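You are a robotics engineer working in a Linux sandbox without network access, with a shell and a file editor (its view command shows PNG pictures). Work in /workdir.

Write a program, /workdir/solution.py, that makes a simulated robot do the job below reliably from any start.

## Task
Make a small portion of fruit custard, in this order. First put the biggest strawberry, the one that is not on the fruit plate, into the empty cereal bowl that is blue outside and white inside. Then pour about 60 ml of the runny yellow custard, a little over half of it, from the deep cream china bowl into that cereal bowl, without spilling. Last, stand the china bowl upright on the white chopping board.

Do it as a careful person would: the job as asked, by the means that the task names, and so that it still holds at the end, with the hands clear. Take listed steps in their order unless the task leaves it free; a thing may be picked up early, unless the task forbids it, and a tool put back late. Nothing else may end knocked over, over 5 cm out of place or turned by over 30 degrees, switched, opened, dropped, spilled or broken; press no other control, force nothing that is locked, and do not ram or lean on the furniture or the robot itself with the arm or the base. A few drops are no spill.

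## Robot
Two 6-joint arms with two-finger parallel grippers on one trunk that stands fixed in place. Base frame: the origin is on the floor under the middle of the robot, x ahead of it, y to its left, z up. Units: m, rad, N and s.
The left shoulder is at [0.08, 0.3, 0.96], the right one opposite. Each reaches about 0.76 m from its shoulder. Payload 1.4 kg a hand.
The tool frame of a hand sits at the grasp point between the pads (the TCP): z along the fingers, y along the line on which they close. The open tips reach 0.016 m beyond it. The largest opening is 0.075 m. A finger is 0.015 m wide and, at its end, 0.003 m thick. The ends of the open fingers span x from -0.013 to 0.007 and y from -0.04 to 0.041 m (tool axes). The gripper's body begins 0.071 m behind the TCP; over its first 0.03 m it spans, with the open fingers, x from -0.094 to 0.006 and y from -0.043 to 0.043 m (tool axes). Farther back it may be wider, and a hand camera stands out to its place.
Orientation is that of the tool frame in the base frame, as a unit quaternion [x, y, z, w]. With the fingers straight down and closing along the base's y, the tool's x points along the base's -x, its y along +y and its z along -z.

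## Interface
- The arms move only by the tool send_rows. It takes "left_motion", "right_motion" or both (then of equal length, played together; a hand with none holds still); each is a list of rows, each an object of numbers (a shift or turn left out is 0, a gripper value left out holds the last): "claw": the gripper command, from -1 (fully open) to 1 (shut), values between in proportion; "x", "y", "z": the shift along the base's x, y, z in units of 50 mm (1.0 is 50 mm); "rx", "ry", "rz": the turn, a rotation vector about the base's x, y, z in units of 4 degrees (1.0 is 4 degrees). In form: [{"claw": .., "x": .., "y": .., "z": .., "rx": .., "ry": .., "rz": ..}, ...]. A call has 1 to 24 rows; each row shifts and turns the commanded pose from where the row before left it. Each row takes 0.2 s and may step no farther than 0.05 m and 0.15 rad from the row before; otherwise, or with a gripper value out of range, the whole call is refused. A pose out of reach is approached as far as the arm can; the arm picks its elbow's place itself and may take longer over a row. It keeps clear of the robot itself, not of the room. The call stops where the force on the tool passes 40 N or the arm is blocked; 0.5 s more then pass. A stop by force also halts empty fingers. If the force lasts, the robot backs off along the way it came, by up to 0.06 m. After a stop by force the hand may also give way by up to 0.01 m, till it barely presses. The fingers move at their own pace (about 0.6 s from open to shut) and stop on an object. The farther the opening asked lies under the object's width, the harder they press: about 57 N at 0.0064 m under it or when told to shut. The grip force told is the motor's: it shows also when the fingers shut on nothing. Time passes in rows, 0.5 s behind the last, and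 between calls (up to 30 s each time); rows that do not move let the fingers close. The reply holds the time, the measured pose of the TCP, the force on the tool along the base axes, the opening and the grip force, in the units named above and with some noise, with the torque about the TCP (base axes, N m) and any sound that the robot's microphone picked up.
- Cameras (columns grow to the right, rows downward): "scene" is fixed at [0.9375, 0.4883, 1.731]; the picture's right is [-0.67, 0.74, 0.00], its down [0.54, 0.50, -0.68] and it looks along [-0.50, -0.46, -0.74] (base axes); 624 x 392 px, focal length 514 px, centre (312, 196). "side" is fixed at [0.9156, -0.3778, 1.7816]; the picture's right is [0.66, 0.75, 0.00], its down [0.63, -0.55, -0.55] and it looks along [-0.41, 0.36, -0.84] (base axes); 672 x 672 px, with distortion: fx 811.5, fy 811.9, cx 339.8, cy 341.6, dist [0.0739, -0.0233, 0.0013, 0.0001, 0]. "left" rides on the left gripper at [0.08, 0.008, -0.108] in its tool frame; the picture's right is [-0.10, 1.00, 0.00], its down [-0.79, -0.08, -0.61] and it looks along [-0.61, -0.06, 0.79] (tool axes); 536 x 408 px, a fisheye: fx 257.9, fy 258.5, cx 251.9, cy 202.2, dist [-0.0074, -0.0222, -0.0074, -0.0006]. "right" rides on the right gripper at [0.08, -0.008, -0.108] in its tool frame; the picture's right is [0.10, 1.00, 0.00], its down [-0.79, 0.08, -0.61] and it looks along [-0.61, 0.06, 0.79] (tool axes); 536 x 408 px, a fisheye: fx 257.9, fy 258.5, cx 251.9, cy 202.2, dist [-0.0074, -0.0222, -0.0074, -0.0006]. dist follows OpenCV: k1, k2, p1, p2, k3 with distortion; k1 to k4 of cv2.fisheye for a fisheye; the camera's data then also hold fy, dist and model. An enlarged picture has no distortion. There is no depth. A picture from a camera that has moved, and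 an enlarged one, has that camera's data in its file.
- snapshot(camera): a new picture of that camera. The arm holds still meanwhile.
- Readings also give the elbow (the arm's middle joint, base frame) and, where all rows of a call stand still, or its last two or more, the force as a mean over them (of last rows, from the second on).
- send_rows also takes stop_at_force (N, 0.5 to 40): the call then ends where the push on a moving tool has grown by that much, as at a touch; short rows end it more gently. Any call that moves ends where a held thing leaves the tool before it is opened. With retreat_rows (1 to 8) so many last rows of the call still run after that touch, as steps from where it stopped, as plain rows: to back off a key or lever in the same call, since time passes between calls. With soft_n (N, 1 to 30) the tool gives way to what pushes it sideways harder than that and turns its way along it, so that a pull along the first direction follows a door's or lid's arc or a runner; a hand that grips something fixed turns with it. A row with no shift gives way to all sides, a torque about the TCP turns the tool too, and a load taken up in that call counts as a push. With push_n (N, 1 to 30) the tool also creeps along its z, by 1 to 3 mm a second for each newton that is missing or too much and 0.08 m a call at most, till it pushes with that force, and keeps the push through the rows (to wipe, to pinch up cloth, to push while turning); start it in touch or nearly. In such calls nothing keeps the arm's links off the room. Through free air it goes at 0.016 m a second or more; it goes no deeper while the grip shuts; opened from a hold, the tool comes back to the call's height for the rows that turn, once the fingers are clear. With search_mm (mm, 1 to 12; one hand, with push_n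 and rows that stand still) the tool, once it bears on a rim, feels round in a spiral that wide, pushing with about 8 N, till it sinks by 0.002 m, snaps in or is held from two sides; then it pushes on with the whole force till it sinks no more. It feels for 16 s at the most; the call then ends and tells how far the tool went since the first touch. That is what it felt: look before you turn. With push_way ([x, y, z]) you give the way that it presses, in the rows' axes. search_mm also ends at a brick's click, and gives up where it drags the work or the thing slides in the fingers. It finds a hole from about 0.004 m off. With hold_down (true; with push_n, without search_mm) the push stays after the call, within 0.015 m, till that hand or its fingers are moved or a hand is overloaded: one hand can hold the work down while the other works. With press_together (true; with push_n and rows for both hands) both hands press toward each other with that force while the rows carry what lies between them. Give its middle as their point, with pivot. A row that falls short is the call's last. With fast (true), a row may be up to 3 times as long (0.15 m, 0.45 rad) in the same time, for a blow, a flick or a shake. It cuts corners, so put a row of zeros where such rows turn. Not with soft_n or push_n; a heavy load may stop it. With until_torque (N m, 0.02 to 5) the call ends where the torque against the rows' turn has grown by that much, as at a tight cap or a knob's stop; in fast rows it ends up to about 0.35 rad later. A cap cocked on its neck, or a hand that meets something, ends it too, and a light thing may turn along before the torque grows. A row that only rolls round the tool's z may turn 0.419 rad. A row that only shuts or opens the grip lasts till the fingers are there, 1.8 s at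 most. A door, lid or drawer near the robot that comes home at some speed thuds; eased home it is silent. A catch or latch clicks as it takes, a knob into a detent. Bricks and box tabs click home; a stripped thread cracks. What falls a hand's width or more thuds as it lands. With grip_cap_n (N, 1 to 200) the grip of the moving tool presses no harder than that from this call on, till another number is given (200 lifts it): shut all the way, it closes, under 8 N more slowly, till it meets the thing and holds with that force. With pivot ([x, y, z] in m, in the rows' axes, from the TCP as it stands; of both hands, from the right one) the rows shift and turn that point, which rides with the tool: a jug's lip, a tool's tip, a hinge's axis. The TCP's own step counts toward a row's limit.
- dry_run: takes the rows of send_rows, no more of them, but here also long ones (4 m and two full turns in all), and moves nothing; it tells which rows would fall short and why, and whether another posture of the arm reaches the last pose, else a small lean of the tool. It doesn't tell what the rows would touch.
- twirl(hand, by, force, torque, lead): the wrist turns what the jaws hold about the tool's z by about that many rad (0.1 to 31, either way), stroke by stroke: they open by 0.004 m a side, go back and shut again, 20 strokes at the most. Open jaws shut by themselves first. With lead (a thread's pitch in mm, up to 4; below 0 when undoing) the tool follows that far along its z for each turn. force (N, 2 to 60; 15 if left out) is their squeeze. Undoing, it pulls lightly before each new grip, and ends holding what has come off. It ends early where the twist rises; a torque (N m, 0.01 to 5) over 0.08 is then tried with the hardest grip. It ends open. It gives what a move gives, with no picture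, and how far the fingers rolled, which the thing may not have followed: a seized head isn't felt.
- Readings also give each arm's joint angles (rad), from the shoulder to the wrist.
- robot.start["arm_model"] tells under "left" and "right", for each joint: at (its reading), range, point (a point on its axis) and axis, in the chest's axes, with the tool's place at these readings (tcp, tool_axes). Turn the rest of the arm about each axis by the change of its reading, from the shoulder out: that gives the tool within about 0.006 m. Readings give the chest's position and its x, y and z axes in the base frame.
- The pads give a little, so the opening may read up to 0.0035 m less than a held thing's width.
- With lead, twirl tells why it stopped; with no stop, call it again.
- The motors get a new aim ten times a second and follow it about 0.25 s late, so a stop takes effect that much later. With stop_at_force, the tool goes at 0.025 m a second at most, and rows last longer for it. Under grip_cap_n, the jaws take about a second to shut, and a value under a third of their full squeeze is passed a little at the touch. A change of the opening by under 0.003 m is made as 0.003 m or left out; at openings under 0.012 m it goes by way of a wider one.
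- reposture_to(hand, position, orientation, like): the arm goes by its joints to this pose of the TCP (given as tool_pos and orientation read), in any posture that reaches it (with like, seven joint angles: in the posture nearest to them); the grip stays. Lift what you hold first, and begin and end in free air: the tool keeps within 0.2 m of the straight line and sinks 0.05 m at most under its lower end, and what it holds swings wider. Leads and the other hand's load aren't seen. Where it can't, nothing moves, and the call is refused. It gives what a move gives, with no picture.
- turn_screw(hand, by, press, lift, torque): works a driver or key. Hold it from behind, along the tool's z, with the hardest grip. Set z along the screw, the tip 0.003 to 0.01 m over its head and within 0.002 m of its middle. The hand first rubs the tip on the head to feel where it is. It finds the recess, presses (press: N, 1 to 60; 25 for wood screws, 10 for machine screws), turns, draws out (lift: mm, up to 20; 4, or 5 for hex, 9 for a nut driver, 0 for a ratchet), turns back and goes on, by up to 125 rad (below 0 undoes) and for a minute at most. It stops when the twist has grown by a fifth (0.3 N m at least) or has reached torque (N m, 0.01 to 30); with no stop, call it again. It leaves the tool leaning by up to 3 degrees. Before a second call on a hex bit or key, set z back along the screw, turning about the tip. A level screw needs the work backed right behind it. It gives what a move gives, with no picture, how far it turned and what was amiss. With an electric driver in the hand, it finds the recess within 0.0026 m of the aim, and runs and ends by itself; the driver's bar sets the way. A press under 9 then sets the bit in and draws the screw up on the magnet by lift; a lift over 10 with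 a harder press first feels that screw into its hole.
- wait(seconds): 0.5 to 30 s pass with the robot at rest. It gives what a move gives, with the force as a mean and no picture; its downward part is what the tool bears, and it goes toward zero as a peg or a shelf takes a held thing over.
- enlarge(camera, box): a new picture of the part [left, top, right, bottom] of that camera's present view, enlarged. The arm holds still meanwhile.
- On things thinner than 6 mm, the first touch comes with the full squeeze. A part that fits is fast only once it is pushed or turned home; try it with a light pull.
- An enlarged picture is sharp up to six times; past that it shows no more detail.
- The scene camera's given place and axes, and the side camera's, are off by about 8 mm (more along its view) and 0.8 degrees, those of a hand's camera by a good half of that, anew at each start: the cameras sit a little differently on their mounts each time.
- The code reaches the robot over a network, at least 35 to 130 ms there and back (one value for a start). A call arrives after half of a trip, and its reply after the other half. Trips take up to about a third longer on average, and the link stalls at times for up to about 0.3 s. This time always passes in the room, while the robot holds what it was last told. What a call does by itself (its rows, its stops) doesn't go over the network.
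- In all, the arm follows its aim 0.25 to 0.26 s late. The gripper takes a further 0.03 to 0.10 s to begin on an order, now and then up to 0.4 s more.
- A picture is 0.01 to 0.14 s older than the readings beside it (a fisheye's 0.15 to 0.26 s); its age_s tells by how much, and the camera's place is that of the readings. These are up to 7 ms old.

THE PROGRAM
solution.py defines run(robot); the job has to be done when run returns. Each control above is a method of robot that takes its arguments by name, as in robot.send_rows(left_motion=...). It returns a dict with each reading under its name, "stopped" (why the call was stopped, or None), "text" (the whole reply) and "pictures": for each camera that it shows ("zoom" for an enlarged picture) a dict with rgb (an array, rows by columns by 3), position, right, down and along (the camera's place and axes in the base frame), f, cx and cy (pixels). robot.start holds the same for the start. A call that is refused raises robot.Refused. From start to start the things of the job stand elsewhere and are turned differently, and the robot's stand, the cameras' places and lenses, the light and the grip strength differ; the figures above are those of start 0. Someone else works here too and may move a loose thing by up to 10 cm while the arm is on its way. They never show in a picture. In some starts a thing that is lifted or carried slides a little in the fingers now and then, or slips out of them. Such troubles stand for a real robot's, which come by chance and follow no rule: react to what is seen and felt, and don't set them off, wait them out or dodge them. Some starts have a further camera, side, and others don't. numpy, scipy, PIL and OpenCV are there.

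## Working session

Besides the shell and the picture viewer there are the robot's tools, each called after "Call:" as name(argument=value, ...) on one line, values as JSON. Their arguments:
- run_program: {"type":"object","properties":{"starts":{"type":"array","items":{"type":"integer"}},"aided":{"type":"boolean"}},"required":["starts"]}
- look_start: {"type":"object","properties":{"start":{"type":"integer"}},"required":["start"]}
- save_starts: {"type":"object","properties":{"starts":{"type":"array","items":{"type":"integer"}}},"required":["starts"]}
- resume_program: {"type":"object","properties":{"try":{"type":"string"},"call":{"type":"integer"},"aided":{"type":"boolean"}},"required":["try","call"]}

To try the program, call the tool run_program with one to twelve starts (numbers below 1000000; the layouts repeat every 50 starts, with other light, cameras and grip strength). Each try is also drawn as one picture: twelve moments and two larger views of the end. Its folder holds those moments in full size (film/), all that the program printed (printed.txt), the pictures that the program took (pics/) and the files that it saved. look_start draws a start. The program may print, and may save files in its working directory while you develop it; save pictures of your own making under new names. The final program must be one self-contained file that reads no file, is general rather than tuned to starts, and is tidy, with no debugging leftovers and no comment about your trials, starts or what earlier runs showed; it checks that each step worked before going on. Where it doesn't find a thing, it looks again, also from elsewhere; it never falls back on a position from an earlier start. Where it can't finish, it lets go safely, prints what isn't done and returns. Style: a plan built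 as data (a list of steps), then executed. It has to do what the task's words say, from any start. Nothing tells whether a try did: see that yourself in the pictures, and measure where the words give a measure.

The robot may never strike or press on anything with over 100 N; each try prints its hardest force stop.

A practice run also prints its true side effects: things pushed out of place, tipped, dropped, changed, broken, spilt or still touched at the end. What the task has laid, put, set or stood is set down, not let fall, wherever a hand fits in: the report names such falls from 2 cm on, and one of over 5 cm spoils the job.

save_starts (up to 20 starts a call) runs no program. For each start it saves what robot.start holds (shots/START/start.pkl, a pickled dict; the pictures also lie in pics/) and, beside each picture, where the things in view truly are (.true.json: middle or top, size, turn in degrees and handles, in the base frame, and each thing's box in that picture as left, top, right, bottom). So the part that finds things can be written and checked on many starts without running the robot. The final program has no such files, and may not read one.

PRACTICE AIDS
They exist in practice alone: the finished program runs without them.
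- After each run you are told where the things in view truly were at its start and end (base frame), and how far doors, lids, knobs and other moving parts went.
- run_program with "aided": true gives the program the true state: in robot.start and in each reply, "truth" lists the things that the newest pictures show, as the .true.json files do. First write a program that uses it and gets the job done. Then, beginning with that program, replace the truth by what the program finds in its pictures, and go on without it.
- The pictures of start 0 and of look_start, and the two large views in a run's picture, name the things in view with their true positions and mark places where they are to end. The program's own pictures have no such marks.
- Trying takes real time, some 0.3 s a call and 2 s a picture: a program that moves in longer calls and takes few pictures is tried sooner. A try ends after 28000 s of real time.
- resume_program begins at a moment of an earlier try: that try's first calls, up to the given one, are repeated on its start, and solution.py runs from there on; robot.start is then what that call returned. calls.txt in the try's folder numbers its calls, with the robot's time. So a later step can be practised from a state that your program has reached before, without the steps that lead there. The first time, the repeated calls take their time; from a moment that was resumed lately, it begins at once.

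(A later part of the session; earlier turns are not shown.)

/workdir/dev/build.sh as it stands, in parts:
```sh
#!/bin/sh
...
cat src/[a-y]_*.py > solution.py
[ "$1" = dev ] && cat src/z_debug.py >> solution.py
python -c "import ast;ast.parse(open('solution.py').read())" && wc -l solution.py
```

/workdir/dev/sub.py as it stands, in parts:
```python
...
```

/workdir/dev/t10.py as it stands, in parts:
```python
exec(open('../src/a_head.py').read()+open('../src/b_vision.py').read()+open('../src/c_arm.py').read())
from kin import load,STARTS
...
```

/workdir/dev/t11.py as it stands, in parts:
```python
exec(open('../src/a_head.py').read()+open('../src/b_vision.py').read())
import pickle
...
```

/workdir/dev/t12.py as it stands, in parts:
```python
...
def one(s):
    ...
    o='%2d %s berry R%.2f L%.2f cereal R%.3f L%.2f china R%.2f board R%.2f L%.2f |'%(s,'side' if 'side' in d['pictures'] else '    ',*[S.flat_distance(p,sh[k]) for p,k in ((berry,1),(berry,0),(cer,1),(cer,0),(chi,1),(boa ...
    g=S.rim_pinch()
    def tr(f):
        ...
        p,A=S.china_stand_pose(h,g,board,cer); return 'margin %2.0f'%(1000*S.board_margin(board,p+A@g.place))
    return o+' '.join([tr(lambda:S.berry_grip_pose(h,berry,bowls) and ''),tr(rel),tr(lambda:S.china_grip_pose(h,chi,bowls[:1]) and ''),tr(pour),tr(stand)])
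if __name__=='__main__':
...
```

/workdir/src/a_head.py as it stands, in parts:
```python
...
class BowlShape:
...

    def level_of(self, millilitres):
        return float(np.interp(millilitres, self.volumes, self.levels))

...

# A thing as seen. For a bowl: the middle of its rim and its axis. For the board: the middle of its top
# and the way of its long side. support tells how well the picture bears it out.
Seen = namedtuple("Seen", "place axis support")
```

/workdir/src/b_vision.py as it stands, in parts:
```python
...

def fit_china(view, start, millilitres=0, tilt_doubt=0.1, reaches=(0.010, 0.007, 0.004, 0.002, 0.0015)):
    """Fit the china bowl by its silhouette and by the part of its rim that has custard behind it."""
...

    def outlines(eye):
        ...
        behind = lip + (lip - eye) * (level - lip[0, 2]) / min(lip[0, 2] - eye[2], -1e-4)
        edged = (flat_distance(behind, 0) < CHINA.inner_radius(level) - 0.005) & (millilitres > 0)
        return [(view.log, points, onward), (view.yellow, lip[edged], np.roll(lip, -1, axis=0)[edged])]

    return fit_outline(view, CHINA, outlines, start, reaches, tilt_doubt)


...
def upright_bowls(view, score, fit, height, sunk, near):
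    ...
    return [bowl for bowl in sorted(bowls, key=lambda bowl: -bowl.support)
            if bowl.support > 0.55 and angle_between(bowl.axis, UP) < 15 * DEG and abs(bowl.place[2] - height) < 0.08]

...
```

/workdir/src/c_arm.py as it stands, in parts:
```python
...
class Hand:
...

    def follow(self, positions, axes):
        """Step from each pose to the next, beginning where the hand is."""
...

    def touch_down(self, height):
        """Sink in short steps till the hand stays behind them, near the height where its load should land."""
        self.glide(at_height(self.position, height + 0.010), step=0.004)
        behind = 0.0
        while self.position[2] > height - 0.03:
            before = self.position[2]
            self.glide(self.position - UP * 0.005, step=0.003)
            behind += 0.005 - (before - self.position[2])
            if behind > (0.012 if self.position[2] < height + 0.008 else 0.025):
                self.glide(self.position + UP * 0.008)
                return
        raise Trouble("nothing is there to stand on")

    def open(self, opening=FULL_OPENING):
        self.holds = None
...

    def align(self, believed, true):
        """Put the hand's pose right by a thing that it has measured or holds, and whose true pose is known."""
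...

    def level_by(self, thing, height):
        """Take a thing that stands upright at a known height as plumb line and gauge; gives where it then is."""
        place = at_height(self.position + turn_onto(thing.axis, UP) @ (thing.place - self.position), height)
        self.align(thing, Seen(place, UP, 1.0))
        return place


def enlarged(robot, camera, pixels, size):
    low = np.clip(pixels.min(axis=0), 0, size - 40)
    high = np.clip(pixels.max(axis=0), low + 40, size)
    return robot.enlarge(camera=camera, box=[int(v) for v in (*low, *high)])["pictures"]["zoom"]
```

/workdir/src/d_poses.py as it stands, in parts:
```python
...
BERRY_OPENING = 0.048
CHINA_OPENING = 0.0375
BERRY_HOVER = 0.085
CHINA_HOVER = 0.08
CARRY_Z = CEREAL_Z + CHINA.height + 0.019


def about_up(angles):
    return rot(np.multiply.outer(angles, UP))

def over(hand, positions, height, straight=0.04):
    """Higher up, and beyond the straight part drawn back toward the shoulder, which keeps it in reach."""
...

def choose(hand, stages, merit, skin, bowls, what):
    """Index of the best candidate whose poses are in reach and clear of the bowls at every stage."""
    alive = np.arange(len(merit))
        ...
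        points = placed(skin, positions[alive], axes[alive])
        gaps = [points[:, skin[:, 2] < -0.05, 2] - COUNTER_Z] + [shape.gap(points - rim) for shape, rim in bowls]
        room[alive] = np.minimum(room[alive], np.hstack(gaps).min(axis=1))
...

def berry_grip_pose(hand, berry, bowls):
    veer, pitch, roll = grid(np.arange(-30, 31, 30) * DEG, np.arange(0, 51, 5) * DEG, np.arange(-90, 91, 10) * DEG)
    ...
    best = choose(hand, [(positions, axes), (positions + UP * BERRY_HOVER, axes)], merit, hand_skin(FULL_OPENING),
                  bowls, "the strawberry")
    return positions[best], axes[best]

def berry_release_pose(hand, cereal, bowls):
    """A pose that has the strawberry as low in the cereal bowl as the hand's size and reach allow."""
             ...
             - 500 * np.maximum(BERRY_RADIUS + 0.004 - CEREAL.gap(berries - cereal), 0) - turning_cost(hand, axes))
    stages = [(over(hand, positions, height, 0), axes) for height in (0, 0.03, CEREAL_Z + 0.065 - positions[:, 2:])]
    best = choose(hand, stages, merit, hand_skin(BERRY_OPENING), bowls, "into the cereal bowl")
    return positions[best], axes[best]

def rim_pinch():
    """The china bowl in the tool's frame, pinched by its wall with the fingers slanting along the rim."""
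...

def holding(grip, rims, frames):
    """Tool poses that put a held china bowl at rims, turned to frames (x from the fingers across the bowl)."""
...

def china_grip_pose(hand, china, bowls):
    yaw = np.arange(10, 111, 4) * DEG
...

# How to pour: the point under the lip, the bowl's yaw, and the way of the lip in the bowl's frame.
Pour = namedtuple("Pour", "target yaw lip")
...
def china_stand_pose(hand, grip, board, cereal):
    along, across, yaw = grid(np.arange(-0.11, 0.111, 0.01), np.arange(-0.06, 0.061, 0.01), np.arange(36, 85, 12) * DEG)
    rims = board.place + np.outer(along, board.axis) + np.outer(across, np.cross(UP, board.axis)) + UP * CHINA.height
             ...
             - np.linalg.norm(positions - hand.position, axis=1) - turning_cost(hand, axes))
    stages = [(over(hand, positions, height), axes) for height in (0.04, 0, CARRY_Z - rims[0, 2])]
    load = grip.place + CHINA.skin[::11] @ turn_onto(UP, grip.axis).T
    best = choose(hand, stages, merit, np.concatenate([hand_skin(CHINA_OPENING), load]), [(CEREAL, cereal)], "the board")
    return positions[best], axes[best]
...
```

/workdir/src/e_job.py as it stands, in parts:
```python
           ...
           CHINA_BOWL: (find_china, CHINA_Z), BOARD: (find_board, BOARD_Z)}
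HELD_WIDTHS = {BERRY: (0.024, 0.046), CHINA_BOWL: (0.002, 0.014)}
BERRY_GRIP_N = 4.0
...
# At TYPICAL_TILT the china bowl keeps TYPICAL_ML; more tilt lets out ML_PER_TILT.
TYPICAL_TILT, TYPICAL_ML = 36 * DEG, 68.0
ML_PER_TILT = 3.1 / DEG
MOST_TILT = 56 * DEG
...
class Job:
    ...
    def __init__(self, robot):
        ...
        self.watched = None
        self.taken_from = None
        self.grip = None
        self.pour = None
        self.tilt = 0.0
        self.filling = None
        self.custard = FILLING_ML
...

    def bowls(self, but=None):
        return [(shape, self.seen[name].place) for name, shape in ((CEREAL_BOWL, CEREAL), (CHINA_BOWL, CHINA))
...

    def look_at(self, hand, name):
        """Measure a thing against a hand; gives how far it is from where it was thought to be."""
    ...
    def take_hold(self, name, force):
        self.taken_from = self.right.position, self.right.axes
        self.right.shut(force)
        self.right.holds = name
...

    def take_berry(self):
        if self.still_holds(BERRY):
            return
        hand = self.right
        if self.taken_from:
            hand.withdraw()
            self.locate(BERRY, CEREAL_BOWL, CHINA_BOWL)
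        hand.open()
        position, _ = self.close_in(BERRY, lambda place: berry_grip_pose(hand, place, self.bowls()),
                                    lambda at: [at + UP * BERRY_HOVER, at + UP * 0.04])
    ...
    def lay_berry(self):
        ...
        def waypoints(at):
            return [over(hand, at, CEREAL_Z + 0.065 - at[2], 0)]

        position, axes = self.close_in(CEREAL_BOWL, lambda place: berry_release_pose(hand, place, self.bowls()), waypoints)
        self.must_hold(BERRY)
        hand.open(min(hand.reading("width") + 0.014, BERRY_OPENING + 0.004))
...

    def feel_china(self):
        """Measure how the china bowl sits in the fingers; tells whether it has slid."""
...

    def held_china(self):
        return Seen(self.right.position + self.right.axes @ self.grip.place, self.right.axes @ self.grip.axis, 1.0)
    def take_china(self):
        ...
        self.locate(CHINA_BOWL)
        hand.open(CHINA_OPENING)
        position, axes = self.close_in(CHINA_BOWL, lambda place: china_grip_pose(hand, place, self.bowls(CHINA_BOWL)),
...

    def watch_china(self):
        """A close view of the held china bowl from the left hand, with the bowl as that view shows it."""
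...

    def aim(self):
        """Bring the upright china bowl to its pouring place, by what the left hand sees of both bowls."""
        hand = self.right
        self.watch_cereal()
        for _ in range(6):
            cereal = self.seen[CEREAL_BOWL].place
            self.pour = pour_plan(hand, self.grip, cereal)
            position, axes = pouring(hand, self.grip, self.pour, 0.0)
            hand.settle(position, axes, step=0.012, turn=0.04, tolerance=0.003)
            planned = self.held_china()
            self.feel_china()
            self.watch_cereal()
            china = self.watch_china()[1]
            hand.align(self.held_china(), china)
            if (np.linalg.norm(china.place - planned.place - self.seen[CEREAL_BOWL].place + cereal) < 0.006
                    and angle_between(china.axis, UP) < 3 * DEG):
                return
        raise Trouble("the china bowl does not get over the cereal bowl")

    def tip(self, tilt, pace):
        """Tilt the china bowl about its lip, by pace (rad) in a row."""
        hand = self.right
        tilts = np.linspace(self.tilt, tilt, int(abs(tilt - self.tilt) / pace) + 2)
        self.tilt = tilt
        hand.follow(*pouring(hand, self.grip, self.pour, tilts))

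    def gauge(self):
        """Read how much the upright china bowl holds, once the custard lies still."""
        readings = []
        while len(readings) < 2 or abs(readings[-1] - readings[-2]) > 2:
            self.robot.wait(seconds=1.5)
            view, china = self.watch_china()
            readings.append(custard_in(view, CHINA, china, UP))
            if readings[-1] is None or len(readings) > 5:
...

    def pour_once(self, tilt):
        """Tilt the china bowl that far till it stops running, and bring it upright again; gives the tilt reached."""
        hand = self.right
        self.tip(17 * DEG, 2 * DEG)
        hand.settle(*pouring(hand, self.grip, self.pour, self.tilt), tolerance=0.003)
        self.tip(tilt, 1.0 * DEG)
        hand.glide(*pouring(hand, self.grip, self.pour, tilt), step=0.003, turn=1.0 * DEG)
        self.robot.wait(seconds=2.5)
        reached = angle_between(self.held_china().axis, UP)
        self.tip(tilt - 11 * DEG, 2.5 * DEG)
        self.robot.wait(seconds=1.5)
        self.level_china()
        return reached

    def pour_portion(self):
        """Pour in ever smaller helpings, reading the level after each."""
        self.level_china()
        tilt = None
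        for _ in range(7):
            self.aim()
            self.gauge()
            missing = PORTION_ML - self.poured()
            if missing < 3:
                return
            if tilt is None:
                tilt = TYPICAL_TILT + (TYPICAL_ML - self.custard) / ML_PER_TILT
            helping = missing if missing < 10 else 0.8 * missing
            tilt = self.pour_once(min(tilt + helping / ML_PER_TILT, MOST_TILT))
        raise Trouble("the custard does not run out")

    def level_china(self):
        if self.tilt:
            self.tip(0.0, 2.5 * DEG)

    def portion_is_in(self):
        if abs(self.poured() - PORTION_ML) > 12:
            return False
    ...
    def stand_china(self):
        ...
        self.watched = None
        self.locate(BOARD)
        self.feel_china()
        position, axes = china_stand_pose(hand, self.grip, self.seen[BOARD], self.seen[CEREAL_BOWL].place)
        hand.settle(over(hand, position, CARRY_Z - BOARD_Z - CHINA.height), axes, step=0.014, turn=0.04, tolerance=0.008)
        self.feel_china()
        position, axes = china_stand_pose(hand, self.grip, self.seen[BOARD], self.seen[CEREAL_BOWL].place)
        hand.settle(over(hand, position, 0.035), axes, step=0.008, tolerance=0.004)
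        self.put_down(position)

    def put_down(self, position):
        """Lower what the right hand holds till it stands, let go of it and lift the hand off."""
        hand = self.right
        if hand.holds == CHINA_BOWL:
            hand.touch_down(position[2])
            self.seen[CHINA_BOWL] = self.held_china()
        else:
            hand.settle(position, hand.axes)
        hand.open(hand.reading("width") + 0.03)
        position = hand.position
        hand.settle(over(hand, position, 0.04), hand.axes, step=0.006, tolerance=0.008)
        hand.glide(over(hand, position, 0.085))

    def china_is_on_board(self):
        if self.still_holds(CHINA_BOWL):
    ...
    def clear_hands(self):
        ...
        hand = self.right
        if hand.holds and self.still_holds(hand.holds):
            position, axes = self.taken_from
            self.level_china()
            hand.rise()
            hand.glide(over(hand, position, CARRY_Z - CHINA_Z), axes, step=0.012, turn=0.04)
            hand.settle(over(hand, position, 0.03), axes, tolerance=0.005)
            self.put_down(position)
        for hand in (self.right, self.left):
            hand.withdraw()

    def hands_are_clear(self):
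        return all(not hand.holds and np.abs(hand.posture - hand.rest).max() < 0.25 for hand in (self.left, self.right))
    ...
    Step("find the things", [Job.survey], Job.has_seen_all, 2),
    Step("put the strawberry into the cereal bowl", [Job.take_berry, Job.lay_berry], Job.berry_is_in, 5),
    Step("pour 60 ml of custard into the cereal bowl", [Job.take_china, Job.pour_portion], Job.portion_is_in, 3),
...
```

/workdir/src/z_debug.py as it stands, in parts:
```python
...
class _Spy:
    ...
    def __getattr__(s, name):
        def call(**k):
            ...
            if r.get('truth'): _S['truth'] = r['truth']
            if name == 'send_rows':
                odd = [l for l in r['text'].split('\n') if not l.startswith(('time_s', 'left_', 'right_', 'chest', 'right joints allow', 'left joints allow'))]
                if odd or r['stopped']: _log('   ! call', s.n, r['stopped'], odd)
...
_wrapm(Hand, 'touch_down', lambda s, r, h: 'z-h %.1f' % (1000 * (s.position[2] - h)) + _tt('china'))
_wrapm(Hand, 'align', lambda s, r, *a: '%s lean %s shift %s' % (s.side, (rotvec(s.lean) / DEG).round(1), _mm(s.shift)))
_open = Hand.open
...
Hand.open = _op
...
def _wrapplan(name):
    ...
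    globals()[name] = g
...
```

```bash
cd /workdir; cat > /tmp/e.py <<'EOF'
import sys; sys.path.insert(0,'dev')
from sub import sub
sub('src/a_head.py',[
("\n\n# A thing as seen.","""
BERRY_LUMP = BowlShape(outside=[(10, 20), (21, 8), (21, -17)], inside=[(9, 19), (1, 18)])

# A thing as seen."""),
])
sub('src/b_vision.py',[
("millilitres=0, tilt_doubt=0.1, reaches=(0.010, 0.007, 0.004, 0.002, 0.0015)):","millilitres):"),
("< CHINA.inner_radius(level) - 0.005) & (millilitres > 0)","< CHINA.inner_radius(level) - 0.005)"),
("edged = (flat_distance(behind, 0) < CHINA.inner_radius(level) - 0.005)","edged = flat_distance(behind, 0) < CHINA.inner_radius(level) - 0.005"),
("return fit_outline(view, CHINA, outlines, start, reaches, tilt_doubt)","return fit_outline(view, CHINA, outlines, start, (0.010, 0.007, 0.004, 0.002, 0.0015), tilt_doubt=0.1)"),
("angle_between(bowl.axis, UP) < 15 * DEG","angle_between(bowl.axis, UP) < 20 * DEG"),
])
sub('src/c_arm.py',[
(("    def touch_down","    def open("),'''    def touch_down(self, height):
        """Sink in short steps till the hand stays behind them, near the height where its load should land."""
        self.glide(at_height(self.position, height + 0.016), step=0.004)
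        heights = [self.position[2]]
        while heights[-1] > height - 0.03 and len(heights) < 16:
            self.glide(self.position - UP * 0.005, step=0.003)
            heights.append(self.position[2])
            if len(heights) > 2 and heights[-3] - heights[-1] < 0.003 and heights[-1] < height + 0.025:
                self.glide(self.position + UP * 0.004)
                return
        raise Trouble("nothing is there to stand on")

'''),
(("    def align(","\n\ndef enlarged"),'''    def level_by(self, thing, height):
        """Take a thing that stands upright at a known height as plumb line and gauge; gives where it then is."""
        turn = turn_onto(thing.axis, UP)
        place = self.position + turn @ (thing.place - self.position)
        self.lean = self.lean @ self.axes.T @ turn @ self.axes
        self.shift = self.shift + UP * (height - place[2])
        return at_height(place, height)

    def holding(self, bowl):
        """A bowl's pose in the tool's frame."""
        return Seen((bowl.place - self.position) @ self.axes, bowl.axis @ self.axes, bowl.support)
'''.replace("def holding","def grip_on")),
])
sub('src/d_poses.py',[
("CHINA_OPENING = 0.0375","RIM_OPENING = 0.0375"),
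("CHINA_HOVER = 0.08\n","RIM_HOVERS = (0.08, 0.044)\n"),
("CARRY_Z = CEREAL_Z + CHINA.height + 0.019\n","CARRY_Z = CEREAL_Z + CHINA.height + 0.019\nEASY_REACH = 0.65\nMOST_DRAW = 0.038\n"),
(("def rim_pinch","def holding"),'''def rim_pinch(radius, depth, wall_lean, slant):
    """A bowl in the tool's frame, pinched by its wall with the fingers slanting along the rim."""
    axes = rot([0, -wall_lean, 0]) @ rot([-slant, 0, 0]) @ np.array([[0, 1, 0], [1, 0, 0], [0, 0, -1.0]])
    return Seen(np.array([radius, 0, depth]) @ axes, UP @ axes, 1.0)


CHINA_PINCH = rim_pinch(0.049, 0.016, 19 * DEG, 56 * DEG)
CEREAL_PINCHES = [rim_pinch(0.070, 0.010, 16 * DEG, slant * DEG) for slant in range(44, 69, 4)]


'''),
(("def china_grip_pose","# How to pour"),'''def rim_grip_pose(hand, rim, pinches, obstacles, draw=0.0):
    """A pose to pinch a bowl's wall from, with room to come down on it and to draw it nearer."""
    yaw, bearing = np.arange(10, 111, 4) * DEG, hand.arm.bearing(rim)
    positions, axes = map(np.concatenate, zip(*[holding(pinch, rim, about_up(bearing + yaw)) for pinch in pinches]))
    merit = -np.tile(np.abs(yaw - 60 * DEG), len(pinches)) - turning_cost(hand, axes)
    stages = [(over(hand, positions, height), axes) for height in (0, *RIM_HOVERS)]
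    stages.append((positions - draw * heading(bearing), axes))
    best = choose(hand, stages, merit, hand_skin(RIM_OPENING), obstacles, "the bowl's rim")
    return positions[best], axes[best]


'''),
("np.concatenate([hand_skin(CHINA_OPENING), load])","np.concatenate([hand_skin(RIM_OPENING), load])"),
("def choose(hand, stages, merit, skin, bowls, what):","def choose(hand, stages, merit, skin, obstacles, what):"),
("clear of the bowls at every","clear of the obstacles at every"),
("[shape.gap(points - rim) for shape, rim in bowls]","[shape.gap(points - at) for shape, at in obstacles]"),
("def berry_grip_pose(hand, berry, bowls)","def berry_grip_pose(hand, berry, obstacles)"),
('bowls, "the strawberry")','obstacles, "the strawberry")'),
("def berry_release_pose(hand, cereal, bowls)","def berry_release_pose(hand, cereal, obstacles)"),
('bowls, "into the cereal bowl")','obstacles, "into the cereal bowl")'),
("np.arange(-0.11, 0.111, 0.01), np.arange(-0.06, 0.061, 0.01), np.arange(36, 85, 12) * DEG)","np.arange(-0.12, 0.121, 0.006), np.arange(-0.07, 0.071, 0.01), np.arange(36, 85, 12) * DEG)"),
])
sub('src/e_job.py',[
("HELD_WIDTHS = {BERRY: (0.024, 0.046), CHINA_BOWL: (0.002, 0.014)}","SHAPES = {BERRY: BERRY_LUMP, CEREAL_BOWL: CEREAL, CHINA_BOWL: CHINA}\nHELD_WIDTHS = {BERRY: (0.024, 0.046), CEREAL_BOWL: (0.002, 0.016), CHINA_BOWL: (0.002, 0.014)}"),
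("36 * DEG, 68.0\nML_PER_TILT = 3.1 / DEG","36 * DEG, 65.0\nML_PER_TILT = 3.5 / DEG"),
("        self.taken_from = None\n        self.grip = None\n","        self.taken_from = None\n        self.drawn = False\n        self.grip = None\n        self.grip_width = None\n"),
(("    def bowls(self","    def look_at"),'''    def obstacles(self, *names):
        return [(SHAPES[name], self.seen[name].place) for name in names]

'''),
("        self.taken_from = self.right.position, self.right.axes\n","        self.taken_from = self.seen[name].place, self.right.position, self.right.axes\n"),
("""    def take_berry(self):
        if self.still_holds(BERRY):
            return
        hand = self.right
        if self.taken_from:
            hand.withdraw()
            self.locate(BERRY, CEREAL_BOWL, CHINA_BOWL)
""","""    def cereal_beyond_reach(self):
        return flat_distance(self.seen[CEREAL_BOWL].place, self.right.arm.pivots[0]) - EASY_REACH

    def draw_cereal_nearer(self):
        \"\"\"Where the cereal bowl stands at the end of the arm's reach, draw it a little nearer by its rim.\"\"\"
        if self.drawn or self.cereal_beyond_reach() < 0:
            return
        hand, obstacles = self.right, self.obstacles(BERRY, CHINA_BOWL)
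        hand.open(RIM_OPENING)
        position, axes = self.close_in(
            CEREAL_BOWL, lambda place: rim_grip_pose(hand, place, CEREAL_PINCHES, obstacles, MOST_DRAW),
            lambda at: [over(hand, at, height) for height in RIM_HOVERS])
        self.take_hold(CEREAL_BOWL, RIM_GRIP_N)
        self.drawn = True
        draw = -min(self.cereal_beyond_reach() + 0.02, MOST_DRAW) * heading(hand.arm.bearing(self.seen[CEREAL_BOWL].place))
        hand.settle(position + draw, axes, step=0.004, tolerance=0.004)
        self.let_go()

    def take_berry(self):
        if self.still_holds(BERRY):
            return
        hand = self.right
        if self.taken_from:
            hand.withdraw()
            self.locate(BERRY, CEREAL_BOWL, CHINA_BOWL)
        obstacles = self.obstacles(CEREAL_BOWL, CHINA_BOWL)
"""),
("berry_grip_pose(hand, place, self.bowls())","berry_grip_pose(hand, place, obstacles)"),
("""        position, axes = self.close_in(CEREAL_BOWL, lambda place: berry_release_pose(hand, place, self.bowls()), waypoints)""",
"""        position, axes = self.close_in(
            CEREAL_BOWL, lambda place: berry_release_pose(hand, place, self.obstacles(CEREAL_BOWL, CHINA_BOWL)), waypoints)"""),
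(("    def feel_china","    def held_china"),'''    def has_slid(self):
        """The fingers close a little whenever the china bowl's wall slides between them."""
        self.must_hold(CHINA_BOWL)
        return abs(self.right.reading("width") - self.grip_width) > 0.00025

'''),
(("        hand.open(CHINA_OPENING)","    def watch_china"),'''        hand.open(RIM_OPENING)
        position, axes = self.close_in(
            CHINA_BOWL, lambda place: rim_grip_pose(hand, place, [CHINA_PINCH], self.obstacles(CEREAL_BOWL)),
            lambda at: [over(hand, at, height) for height in RIM_HOVERS])
        self.take_hold(CHINA_BOWL, RIM_GRIP_N)
        self.grip, self.tilt = CHINA_PINCH, 0.0
        hand.glide(over(hand, position, 0.04), axes, step=0.005)
        hand.settle(over(hand, position, CARRY_Z - CHINA_Z), axes, tolerance=0.005)
        self.must_hold(CHINA_BOWL)

'''),
(("    def aim(self)","    def gauge"),'''    def aim(self):
        """Bring the upright china bowl to its pouring place, by what the left hand sees of both bowls."""
        hand = self.right
        self.watch_cereal()
        for _ in range(6):
            cereal = self.seen[CEREAL_BOWL].place
            self.pour = pour_plan(hand, self.grip, cereal)
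            hand.settle(*pouring(hand, self.grip, self.pour, 0.0), step=0.012, turn=0.04, tolerance=0.003)
            self.must_hold(CHINA_BOWL)
            self.watch_cereal()
            held, china = self.held_china(), self.watch_china()[1]
            miss = china.place - held.place - (self.seen[CEREAL_BOWL].place - cereal)
            offset = at_height(held.place - china.place, 0)
            self.left.shift = self.left.shift + offset
            self.seen[CEREAL_BOWL] = Seen(self.seen[CEREAL_BOWL].place + offset, UP, 1.0)
            self.grip = hand.grip_on(china._replace(place=china.place + offset))
            self.grip_width = hand.reading("width")
            if np.linalg.norm(miss) < 0.006 and angle_between(china.axis, UP) < 3 * DEG:
                return
        raise Trouble("the china bowl does not get over the cereal bowl")

    def tip(self, tilt, pace):
        """Tilt the china bowl about its lip by pace (rad) in a row, making up piece by piece for the arm's lag."""
        hand = self.right
        for end in np.linspace(self.tilt, tilt, int(abs(tilt - self.tilt) / (5 * pace)) + 2)[1:]:
            if end > self.tilt and self.has_slid():
                return
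            tilts = np.linspace(self.tilt, end, int(abs(end - self.tilt) / pace) + 2)
            positions, axes = pouring(hand, self.grip, self.pour, tilts)
            self.tilt = end
            hand.follow(positions + np.outer(np.linspace(0, 0.7, len(tilts)), positions[0] - hand.position), axes)

'''),
(("    def pour_once","    def level_china"),'''    def pour_once(self, tilt):
        """Tilt the china bowl that far till it stops running, and bring it upright again.

        Gives the tilt that was reached, or None where the bowl slid in the fingers.
        """
        hand = self.right
        self.tip(20 * DEG, 2 * DEG)
        self.tip(tilt, 0.8 * DEG)
        if not self.has_slid():
            hand.glide(*pouring(hand, self.grip, self.pour, tilt), step=0.003, turn=0.8 * DEG)
        for _ in range(3):
            if not self.has_slid():
                hand.wait(0.7)
        reached = angle_between(self.held_china().axis, UP)
        self.tip(max(self.tilt - 12 * DEG, 0), 2.5 * DEG)
        hand.wait(1.5)
        self.level_china()
        return None if self.has_slid() else reached

    def pour_portion(self):
        """Pour in ever smaller helpings, reading the level after each."""
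        self.level_china()
        tilt = None
        for _ in range(7):
            self.aim()
            self.gauge()
            missing = PORTION_ML - self.poured()
            if missing < 3:
                return
            if tilt is None:
                tilt = TYPICAL_TILT + (TYPICAL_ML - self.custard) / ML_PER_TILT
            helping = missing if missing < 10 else 0.8 * missing
            tilt = self.pour_once(min(tilt + helping / ML_PER_TILT, MOST_TILT))
        raise Trouble("the custard does not run out")

'''),
("            self.robot.wait(seconds=1.5)\n            view, china","            self.right.wait(1.5)\n            view, china"),
(("        self.locate(BOARD)\n        self.feel_china()","    def china_is_on_board"),'''        self.locate(BOARD)
        self.carry_to(*china_stand_pose(hand, self.grip, self.seen[BOARD], self.seen[CEREAL_BOWL].place))
        self.let_go()

    def carry_to(self, position, axes):
        """Carry what the right hand holds over the bowls to that pose, and lower it till it stands."""
        hand = self.right
        hand.settle(over(hand, position, CARRY_Z - self.grip_height(position, axes)), axes, step=0.014, turn=0.04, tolerance=0.008)
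        hand.settle(over(hand, position, 0.035), axes, step=0.008, tolerance=0.004)
        hand.touch_down(position[2])
        self.seen[CHINA_BOWL] = self.held_china()

    def grip_height(self, position, axes):
        return (position + axes @ self.grip.place)[2]

    def let_go(self):
        hand = self.right
        position, axes = hand.position, hand.axes
        hand.open(hand.reading("width") + 0.03)
        hand.settle(over(hand, position, 0.04), axes, step=0.006, tolerance=0.008)
        hand.glide(over(hand, position, 0.085))

'''),
(("        if hand.holds and self.still_holds(hand.holds):","        for hand in (self.right, self.left):"),'''        if hand.holds and self.still_holds(hand.holds):
            place, position, axes = self.taken_from
            if hand.holds == CHINA_BOWL:
                self.level_china()
                self.carry_to(*holding(self.grip, place, about_up(np.arctan2(*(place - position)[1::-1]))))
            elif hand.holds == BERRY:
                hand.rise()
                hand.travel(position + UP * BERRY_HOVER, axes)
                hand.settle(position, axes)
            self.let_go()
'''),
("[Job.take_berry, Job.lay_berry]","[Job.draw_cereal_nearer, Job.take_berry, Job.lay_berry]"),
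])
sub('src/c_arm.py',[("    def follow(self",'''    def wait(self, seconds):
        self.readings.update(self.robot.wait(seconds=seconds))

    def follow(self''')])
sub('src/z_debug.py',[
("_wrapm(Hand, 'align',","_wrapm(Hand, 'level_by',"),
(("_wrapm(Job, 'feel_china'","_wrapm(Job, 'tip'"),""),
("'china_grip_pose'","'rim_grip_pose'"),
("'target %s yaw %.0f lip %.0f lean %s' % (_mm(s.pour.target),","'grip %s %s target %s yaw %.0f lip %.0f lean %s' % (_mm(s.grip.place), s.grip.axis, _mm(s.pour.target),"),
(("_glide = Hand.glide","_co = carry_out"),""),
("            if name == 'send_rows':\n","""            w = r.get('right_width')
            if w is not None:
                if 0.00025 < abs(w - _S.get('w', w)) and max(w, _S['w']) < 0.045: _log('   WIDTH call', s.n, name, _S['w'], '->', w, r['right_tool_pos'])
                _S['w'] = w
            for key in ('big straw', 'cereal bowl', 'china', 'board'):
                t = _truth(key)[0]; o = _S.setdefault('pos', {}).get(key)
                if t is not None:
                    if o is not None and np.linalg.norm(t - o) > 0.004 and not (key in ('big straw', 'china') and (w or _S.get('w', 1)) < 0.045 and max(t[2], o[2]) > 0.93): _log('   MOVED', key, _mm(t - o), 'call', s.n, name, 'hand', r.get('right_tool_pos'))
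                    _S['pos'][key] = t
            if name == 'send_rows':
"""),
])
EOF
python /tmp/e.py; dev/build.sh dev; cd dev; python - <<'EOF'
s=open('t12.py').read()
s=s.replace("g=S.rim_pinch()","""g=S.CHINA_PINCH; R_=S.flat_distance(cer,sh[1]); dr=''
    if R_>S.EASY_REACH:
        try:
            p,A=S.rim_grip_pose(h,cer,S.CEREAL_PINCHES,[(S.BERRY_LUMP,berry),(S.CHINA,chi)],S.MOST_DRAW); dr='DRAW pitch %.0f '%(S.angle_between(A[:,2],-S.UP)/S.DEG)
            cer=cer-min(R_-S.EASY_REACH+0.02,S.MOST_DRAW)*S.heading(h.arm.bearing(cer)); bowls=[(S.CEREAL,cer),(S.CHINA,chi)]; dr+='berrydist %.3f '%S.flat_distance(cer,berry)
        except S.Trouble: dr='NODRAW '
    o+=dr""").replace("S.china_grip_pose(h,chi,bowls[:1])","S.rim_grip_pose(h,chi,[g],bowls[:1])")
open('t12.py','w').write(s)
EOF
python t12.py 0 2 6 9 11 15 25 26 39 29
```

```text
1374 solution.py
 0 side berry R0.44 L0.63 cereal R0.609 L0.68 china R0.48 board R0.77 L0.49 | fall 15  lipoff 12 yaw 62 lip 45 margin 50
 2 side berry R0.56 L0.57 cereal R0.683 L0.71 china R0.48 board R0.76 L0.54 |DRAW pitch 61 berrydist 0.120  fall 15  lipoff 12 yaw 56 lip 45 margin 60
 6 side berry R0.50 L0.47 cereal R0.637 L0.67 china R0.50 board R0.80 L0.48 | fall  5  lipoff 12 yaw 62 lip 45 margin 30
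 9 side berry R0.47 L0.61 cereal R0.650 L0.72 china R0.55 board R0.78 L0.53 |DRAW pitch 57 berrydist 0.164  fall  5  lipoff 12 yaw 62 lip 45 margin 48
11 side berry R0.49 L0.48 cereal R0.718 L0.70 china R0.54 board R0.77 L0.50 |NODRAW  NONE  lipoff 41 yaw 50 lip 45 margin 60
15 side berry R0.53 L0.46 cereal R0.678 L0.65 china R0.50 board R0.77 L0.50 |DRAW pitch 61 berrydist 0.178  fall  5  lipoff 12 yaw 56 lip 45 margin 60
25 side berry R0.53 L0.66 cereal R0.690 L0.67 china R0.37 board R0.78 L0.42 |DRAW pitch 61 berrydist 0.160  fall 15  lipoff 12 yaw 50 lip 45 margin 60
26 side berry R0.56 L0.58 cereal R0.684 L0.68 china R0.49 board R0.80 L0.54 |DRAW pitch 61 berrydist 0.096  fall 15  lipoff 12 yaw 56 lip 45 margin 40
39 side berry R0.44 L0.62 cereal R0.697 L0.73 china R0.43 board R0.73 L0.49 |DRAW pitch 61 berrydist 0.216  fall 15  lipoff 12 yaw 50 lip 45 margin 80
29 side berry R0.37 L0.51 cereal R0.508 L0.55 china R0.35 board R0.65 L0.38 | fall 10  lipoff 12 yaw 62 lip 45 margin 80
```

```bash
cd /workdir; cat > /tmp/e.py <<'EOF'
import sys; sys.path.insert(0,'dev')
from sub import sub
sub('src/d_poses.py',[
(("def over(","def choose"),'''def over(hand, positions, height):
    """Higher up and drawn back toward the shoulder, which keeps it in reach."""
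    return positions + UP * height - 0.55 * height * heading(hand.arm.bearing(positions))


'''),
("(over(hand, positions, height, 0), axes)","(over(hand, positions, height), axes)"),
("    stages = [(over(hand, positions, height), axes) for height in (0.04, 0, CARRY_Z - rims[0, 2])]","    stages = [(positions + UP * LANDING, axes), (over(hand, positions, CARRY_Z - rims[0, 2]), axes)]"),
("EASY_REACH = 0.65\n","LANDING = 0.018\nEASY_REACH = 0.65\n"),
])
sub('src/c_arm.py',[("        self.glide(at_height(self.position, height + 0.016), step=0.004)\n","")])
sub('src/e_job.py',[
("over(hand, at, CEREAL_Z + 0.065 - at[2], 0)","over(hand, at, CEREAL_Z + 0.065 - at[2])"),
("        hand.settle(over(hand, position, 0.035), axes, step=0.008, tolerance=0.004)\n","        hand.glide(over(hand, position, 0.04), axes, step=0.008)\n        hand.settle(position + UP * LANDING, axes, step=0.005, tolerance=0.004)\n"),
])
EOF
python /tmp/e.py; dev/build.sh dev; cd dev; python t12.py 0 2 6 9 11 15 25 26 39 29 3 1
```

```text
1375 solution.py
 0 side berry R0.44 L0.63 cereal R0.609 L0.68 china R0.48 board R0.77 L0.49 | fall 15  lipoff 12 yaw 62 lip 45 margin 60
 2 side berry R0.56 L0.57 cereal R0.683 L0.71 china R0.48 board R0.76 L0.54 |DRAW pitch 61 berrydist 0.120  fall 15  lipoff 12 yaw 56 lip 45 margin 70
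 6 side berry R0.50 L0.47 cereal R0.637 L0.67 china R0.50 board R0.80 L0.48 | fall  5  lipoff 12 yaw 62 lip 45 margin 40
 9 side berry R0.47 L0.61 cereal R0.650 L0.72 china R0.55 board R0.78 L0.53 |DRAW pitch 50 berrydist 0.164  fall  5  lipoff 12 yaw 62 lip 45 margin 60
11 side berry R0.49 L0.48 cereal R0.718 L0.70 china R0.54 board R0.77 L0.50 |DRAW pitch 65 berrydist 0.227  fall 29  lipoff 14 yaw 50 lip 45 margin 60
15 side berry R0.53 L0.46 cereal R0.678 L0.65 china R0.50 board R0.77 L0.50 |DRAW pitch 61 berrydist 0.178  fall  5  lipoff 12 yaw 56 lip 45 margin 60
25 side berry R0.53 L0.66 cereal R0.690 L0.67 china R0.37 board R0.78 L0.42 |DRAW pitch 61 berrydist 0.160  fall 15  lipoff 12 yaw 50 lip 45 margin 66
26 side berry R0.56 L0.58 cereal R0.684 L0.68 china R0.49 board R0.80 L0.54 |DRAW pitch 54 berrydist 0.096  fall 15  lipoff 12 yaw 56 lip 45 margin 48
39 side berry R0.44 L0.62 cereal R0.697 L0.73 china R0.43 board R0.73 L0.49 |DRAW pitch 61 berrydist 0.216  fall 15  lipoff 12 yaw 50 lip 45 margin 80
29 side berry R0.37 L0.51 cereal R0.508 L0.55 china R0.35 board R0.65 L0.38 | fall 10  lipoff 12 yaw 62 lip 45 margin 80
 3 side berry R0.46 L0.46 cereal R0.593 L0.63 china R0.47 board R0.73 L0.40 | fall 15  lipoff 12 yaw 62 lip 45 margin 80
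 1 side berry R0.44 L0.54 cereal R0.564 L0.70 china R0.50 board R0.61 L0.42 | fall 10  lipoff 12 yaw 62 lip 45 margin 80
```

Call:
run_program(starts=[2,6,11,26,5,7], aided=true)

```text
start 2: the program ran to its end; ended at 228 s after 172 calls; force stops 0; side effects: none; picture: runs/016_start2/film.png
truly, at the start (base frame, m): big strawberry middle [0.556, -0.012, 0.918], turned 117.0 degrees; cereal bowl middle [0.707, -0.028, 0.934], turned -98.0 degrees; deep china bowl middle [0.557, -0.237, 0.926], turned -50.0 degrees; chopping board top [0.615, 0.234, 0.912], turned -81.0 degrees; chopping board middle [0.615, 0.234, 0.906], turned -81.0 degrees; top counter drawer middle [0.732, -0.25, 0.771], slid to 0.0 (shut 0.0, open 0.475); spoon middle [0.782, -0.315, 0.909], turned 85.0 degrees; baking cupboard door middle [0.534, 0.363, 0.506], turned to 0.0 degrees (shut 0.0, open 108.0); kitchen scale tare button middle [0.808, 0.289, 0.919], slid to -0.0 (shut 0.0, open 0.002); second counter drawer middle [0.732, -0.25, 0.629], slid to 0.0 (shut 0.0, open 0.475)
truly, at the end (base frame, m): big strawberry middle [0.696, -0.042, 0.926], turned 127.0 degrees; cereal bowl middle [0.676, -0.043, 0.934], turned -99.0 degrees; deep china bowl middle [0.596, 0.137, 0.938], turned -14.0 degrees; chopping board top [0.615, 0.234, 0.912], turned -81.0 degrees; chopping board middle [0.615, 0.234, 0.906], turned -81.0 degrees; spoon middle [0.782, -0.315, 0.909], turned 85.0 degrees; top counter drawer middle [0.732, -0.25, 0.771], slid to 0.0 (shut 0.0, open 0.475); kitchen scale tare button middle [0.808, 0.289, 0.919], slid to -0.0 (shut 0.0, open 0.002)
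truly, parts that move: top counter drawer slides from 0 (shut) to 475 (open) mm: 0 at the start, 0 to 0 on the way, 0 at the end; baking cupboard door turns from 0 (shut) to 108 (open) degrees: 0 at the start, 0 to 0 on the way, 0 at the end; kitchen scale tare button slides from 0 (shut) to 2 (open) mm: -0 at the start, -0 to -0 on the way, -0 at the end; second counter drawer slides from 0 (shut) to 475 (open) mm: 0 at the start, 0 to 0 on the way, 0 at the end
Done, with about 64 ml of custard poured.

start 6: the program ran to its end; ended at 197 s after 163 calls; force stops 0; side effects: none; picture: runs/016_start6/film.png
truly, at the start (base frame, m): big strawberry middle [0.463, 0.025, 0.918], turned 98.0 degrees; cereal bowl middle [0.662, -0.04, 0.934], turned -101.0 degrees; deep china bowl middle [0.581, -0.257, 0.926], turned 147.0 degrees; chopping board top [0.553, 0.35, 0.912], turned -178.0 degrees; chopping board middle [0.553, 0.35, 0.906], turned -178.0 degrees; top counter drawer middle [0.682, -0.2, 0.771], slid to 0.0 (shut 0.0, open 0.475); spoon middle [0.732, -0.265, 0.909], turned 85.0 degrees; second counter drawer middle [0.682, -0.2, 0.629], slid to 0.0 (shut 0.0, open 0.475); baking cupboard door middle [0.484, 0.413, 0.506], turned to 0.0 degrees (shut 0.0, open 108.0)
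truly, at the end (base frame, m): big strawberry middle [0.668, -0.048, 0.92], turned 122.0 degrees; cereal bowl middle [0.662, -0.04, 0.934], turned -101.0 degrees; deep china bowl middle [0.589, -0.262, 0.926], turned 152.0 degrees; chopping board top [0.553, 0.35, 0.912], turned -178.0 degrees; chopping board middle [0.553, 0.35, 0.906], turned -178.0 degrees; spoon middle [0.732, -0.265, 0.909], turned 85.0 degrees; top counter drawer middle [0.682, -0.2, 0.771], slid to 0.0 (shut 0.0, open 0.475)
truly, parts that move: top counter drawer slides from 0 (shut) to 475 (open) mm: 0 at the start, 0 to 0 on the way, 0 at the end; second counter drawer slides from 0 (shut) to 475 (open) mm: 0 at the start, 0 to 0 on the way, 0 at the end; baking cupboard door turns from 0 (shut) to 108 (open) degrees: 0 at the start, 0 to 0 on the way, 0 at the end; kitchen scale tare button slides from 0 (shut) to 2 (open) mm: -0 at the start, -0 to -0 on the way, -0 at the end
Trouble while trying to stand the china bowl on the chopping board: the right hand cannot reach the board.
Trouble while trying to stand the china bowl on the chopping board: the right hand cannot reach the board.
Trouble while trying to stand the china bowl on the chopping board: the right hand cannot reach the board.
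Not done: stand the china bowl on the chopping board.

start 11: the program ran to its end; ended at 164 s after 127 calls; force stops 0; side effects: none; picture: runs/016_start11/film.png
truly, at the start (base frame, m): big strawberry middle [0.463, 0.007, 0.918], turned -122.0 degrees; cereal bowl middle [0.724, 0.017, 0.934], turned 79.0 degrees; deep china bowl middle [0.613, -0.214, 0.926], turned -54.0 degrees; chopping board top [0.583, 0.285, 0.912], turned 99.0 degrees; chopping board middle [0.583, 0.285, 0.906], turned 99.0 degrees; top counter drawer middle [0.682, -0.2, 0.771], slid to 0.0 (shut 0.0, open 0.475); spoon middle [0.732, -0.265, 0.909], turned 85.0 degrees; kitchen scale tare button middle [0.758, 0.339, 0.919], slid to -0.0 (shut 0.0, open 0.002); second counter drawer middle [0.682, -0.2, 0.629], slid to 0.0 (shut 0.0, open 0.475); baking cupboard door middle [0.484, 0.413, 0.506], turned to 0.0 degrees (shut 0.0, open 108.0)
truly, at the end (base frame, m): big strawberry middle [0.704, 0.0, 0.93], turned -114.0 degrees; cereal bowl middle [0.692, -0.001, 0.934], turned 79.0 degrees; deep china bowl middle [0.622, -0.218, 0.926], turned -59.0 degrees; chopping board top [0.583, 0.285, 0.912], turned 99.0 degrees; chopping board middle [0.583, 0.285, 0.906], turned 99.0 degrees; spoon middle [0.732, -0.265, 0.909], turned 85.0 degrees; kitchen scale tare button middle [0.758, 0.339, 0.919], slid to -0.0 (shut 0.0, open 0.002); top counter drawer middle [0.682, -0.2, 0.771], slid to 0.0 (shut 0.0, open 0.475)
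truly, parts that move: top counter drawer slides from 0 (shut) to 475 (open) mm: 0 at the start, 0 to 0 on the way, 0 at the end; kitchen scale tare button slides from 0 (shut) to 2 (open) mm: -0 at the start, -0 to -0 on the way, -0 at the end; second counter drawer slides from 0 (shut) to 475 (open) mm: 0 at the start, 0 to 0 on the way, 0 at the end; baking cupboard door turns from 0 (shut) to 108 (open) degrees: 0 at the start, 0 to 0 on the way, 0 at the end
Trouble while trying to pour 60 ml of custard into the cereal bowl: the right hand cannot reach over the cereal bowl.
Trouble while trying to pour 60 ml of custard into the cereal bowl: the right hand cannot reach over the cereal bowl.
Trouble while trying to pour 60 ml of custard into the cereal bowl: the right hand cannot reach over the cereal bowl.
Not done: pour 60 ml of custard into the cereal bowl.
Not done: stand the china bowl on the chopping board.

start 26: the program ran to its end; ended at 288 s after 241 calls; force stops 0; side effects: none; picture: runs/016_start26/film.png
truly, at the start (base frame, m): big strawberry middle [0.563, -0.026, 0.918], turned -87.0 degrees; cereal bowl middle [0.692, 0.005, 0.934], turned -90.0 degrees; deep china bowl middle [0.553, -0.18, 0.926], turned 116.0 degrees; chopping board top [0.619, 0.285, 0.912], turned -91.0 degrees; chopping board middle [0.619, 0.285, 0.906], turned -91.0 degrees; top counter drawer middle [0.732, -0.15, 0.771], slid to 0.0 (shut 0.0, open 0.475); spoon middle [0.782, -0.215, 0.909], turned 85.0 degrees; kitchen scale tare button middle [0.808, 0.389, 0.919], slid to -0.0 (shut 0.0, open 0.002); baking cupboard door middle [0.534, 0.463, 0.506], turned to 0.0 degrees (shut 0.0, open 108.0); second counter drawer middle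 [0.732, -0.15, 0.629], slid to 0.0 (shut 0.0, open 0.475)
truly, at the end (base frame, m): big strawberry middle [0.681, 0.004, 0.928], turned -92.0 degrees; cereal bowl middle [0.66, -0.008, 0.934], turned -90.0 degrees; deep china bowl middle [0.574, 0.206, 0.938], turned 142.0 degrees; chopping board top [0.619, 0.285, 0.912], turned -91.0 degrees; chopping board middle [0.619, 0.285, 0.906], turned -91.0 degrees; spoon middle [0.782, -0.215, 0.909], turned 85.0 degrees
truly, parts that move: top counter drawer slides from 0 (shut) to 475 (open) mm: 0 at the start, 0 to 0 on the way, 0 at the end; kitchen scale tare button slides from 0 (shut) to 2 (open) mm: -0 at the start, -0 to -0 on the way, -0 at the end; baking cupboard door turns from 0 (shut) to 108 (open) degrees: 0 at the start, 0 to 0 on the way, 0 at the end; second counter drawer slides from 0 (shut) to 475 (open) mm: 0 at the start, 0 to 0 on the way, 0 at the end
Done, with about 60 ml of custard poured.

start 5: the program ran to its end; ended at 193 s after 139 calls; force stops 0; side effects: none; picture: runs/016_start5/film.png
truly, at the start (base frame, m): big strawberry middle [0.458, -0.155, 0.918], turned -51.0 degrees; cereal bowl middle [0.592, -0.095, 0.934], turned -90.0 degrees; deep china bowl middle [0.553, -0.36, 0.926], turned 1.0 degrees; chopping board top [0.521, 0.229, 0.912], turned -81.0 degrees; chopping board middle [0.521, 0.229, 0.906], turned -81.0 degrees; top counter drawer middle [0.632, -0.25, 0.771], slid to 0.0 (shut 0.0, open 0.475); spoon middle [0.682, -0.315, 0.909], turned 85.0 degrees; kitchen scale tare button middle [0.708, 0.289, 0.919], slid to -0.0 (shut 0.0, open 0.002); baking cupboard door middle [0.434, 0.363, 0.506], turned to 0.0 degrees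 (shut 0.0, open 108.0); second counter drawer middle [0.632, -0.25, 0.629], slid to 0.0 (shut 0.0, open 0.475)
truly, at the end (base frame, m): big strawberry middle [0.607, -0.085, 0.926], turned -39.0 degrees; cereal bowl middle [0.592, -0.095, 0.934], turned -90.0 degrees; deep china bowl middle [0.551, 0.168, 0.938], turned 54.0 degrees; chopping board top [0.521, 0.229, 0.912], turned -81.0 degrees; chopping board middle [0.521, 0.229, 0.906], turned -81.0 degrees; spoon middle [0.682, -0.315, 0.909], turned 85.0 degrees; top counter drawer middle [0.632, -0.25, 0.771], slid to 0.0 (shut 0.0, open 0.475); kitchen scale tare button middle [0.708, 0.289, 0.919], slid to -0.0 (shut 0.0, open 0.002)
truly, parts that move: top counter drawer slides from 0 (shut) to 475 (open) mm: 0 at the start, 0 to 0 on the way, 0 at the end; kitchen scale tare button slides from 0 (shut) to 2 (open) mm: -0 at the start, -0 to -0 on the way, -0 at the end; baking cupboard door turns from 0 (shut) to 108 (open) degrees: 0 at the start, 0 to 0 on the way, 0 at the end; second counter drawer slides from 0 (shut) to 475 (open) mm: 0 at the start, 0 to 0 on the way, 0 at the end
Done, with about 63 ml of custard poured.

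start 7: the program ran to its end; ended at 210 s after 159 calls; force stops 0; side effects: none; picture: runs/016_start7/film.png
truly, at the start (base frame, m): big strawberry middle [0.448, -0.128, 0.918], turned -61.0 degrees; cereal bowl middle [0.601, -0.051, 0.934], turned -98.0 degrees; deep china bowl middle [0.536, -0.261, 0.926], turned -146.0 degrees; chopping board top [0.483, 0.222, 0.912], turned -79.0 degrees; chopping board middle [0.483, 0.222, 0.906], turned -79.0 degrees; top counter drawer middle [0.632, -0.25, 0.771], slid to 0.0 (shut 0.0, open 0.475); spoon middle [0.682, -0.315, 0.909], turned 85.0 degrees; kitchen scale tare button middle [0.708, 0.289, 0.919], slid to -0.0 (shut 0.0, open 0.002); baking cupboard door middle [0.434, 0.363, 0.506], turned to 0.0 degrees (shut 0.0, open 108.0); second counter drawer middle [0.632, -0.25, 0.629], slid to 0.0 (shut 0.0, open 0.475)
truly, at the end (base frame, m): big strawberry middle [0.575, -0.043, 0.923], turned -76.0 degrees; cereal bowl middle [0.601, -0.051, 0.934], turned -97.0 degrees; deep china bowl middle [0.507, 0.165, 0.938], turned -106.0 degrees; chopping board top [0.483, 0.222, 0.912], turned -79.0 degrees; chopping board middle [0.483, 0.222, 0.906], turned -79.0 degrees; spoon middle [0.682, -0.315, 0.909], turned 85.0 degrees; top counter drawer middle [0.632, -0.25, 0.771], slid to 0.0 (shut 0.0, open 0.475); kitchen scale tare button middle [0.708, 0.289, 0.919], slid to -0.0 (shut 0.0, open 0.002)
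truly, parts that move: top counter drawer slides from 0 (shut) to 475 (open) mm: 0 at the start, 0 to 0 on the way, 0 at the end; kitchen scale tare button slides from 0 (shut) to 2 (open) mm: -0 at the start, -0 to -0 on the way, -0 at the end; baking cupboard door turns from 0 (shut) to 108 (open) degrees: 0 at the start, 0 to 0 on the way, 0 at the end; second counter drawer slides from 0 (shut) to 475 (open) mm: 0 at the start, 0 to 0 on the way, 0 at the end
Done, with about 62 ml of custard poured.
```

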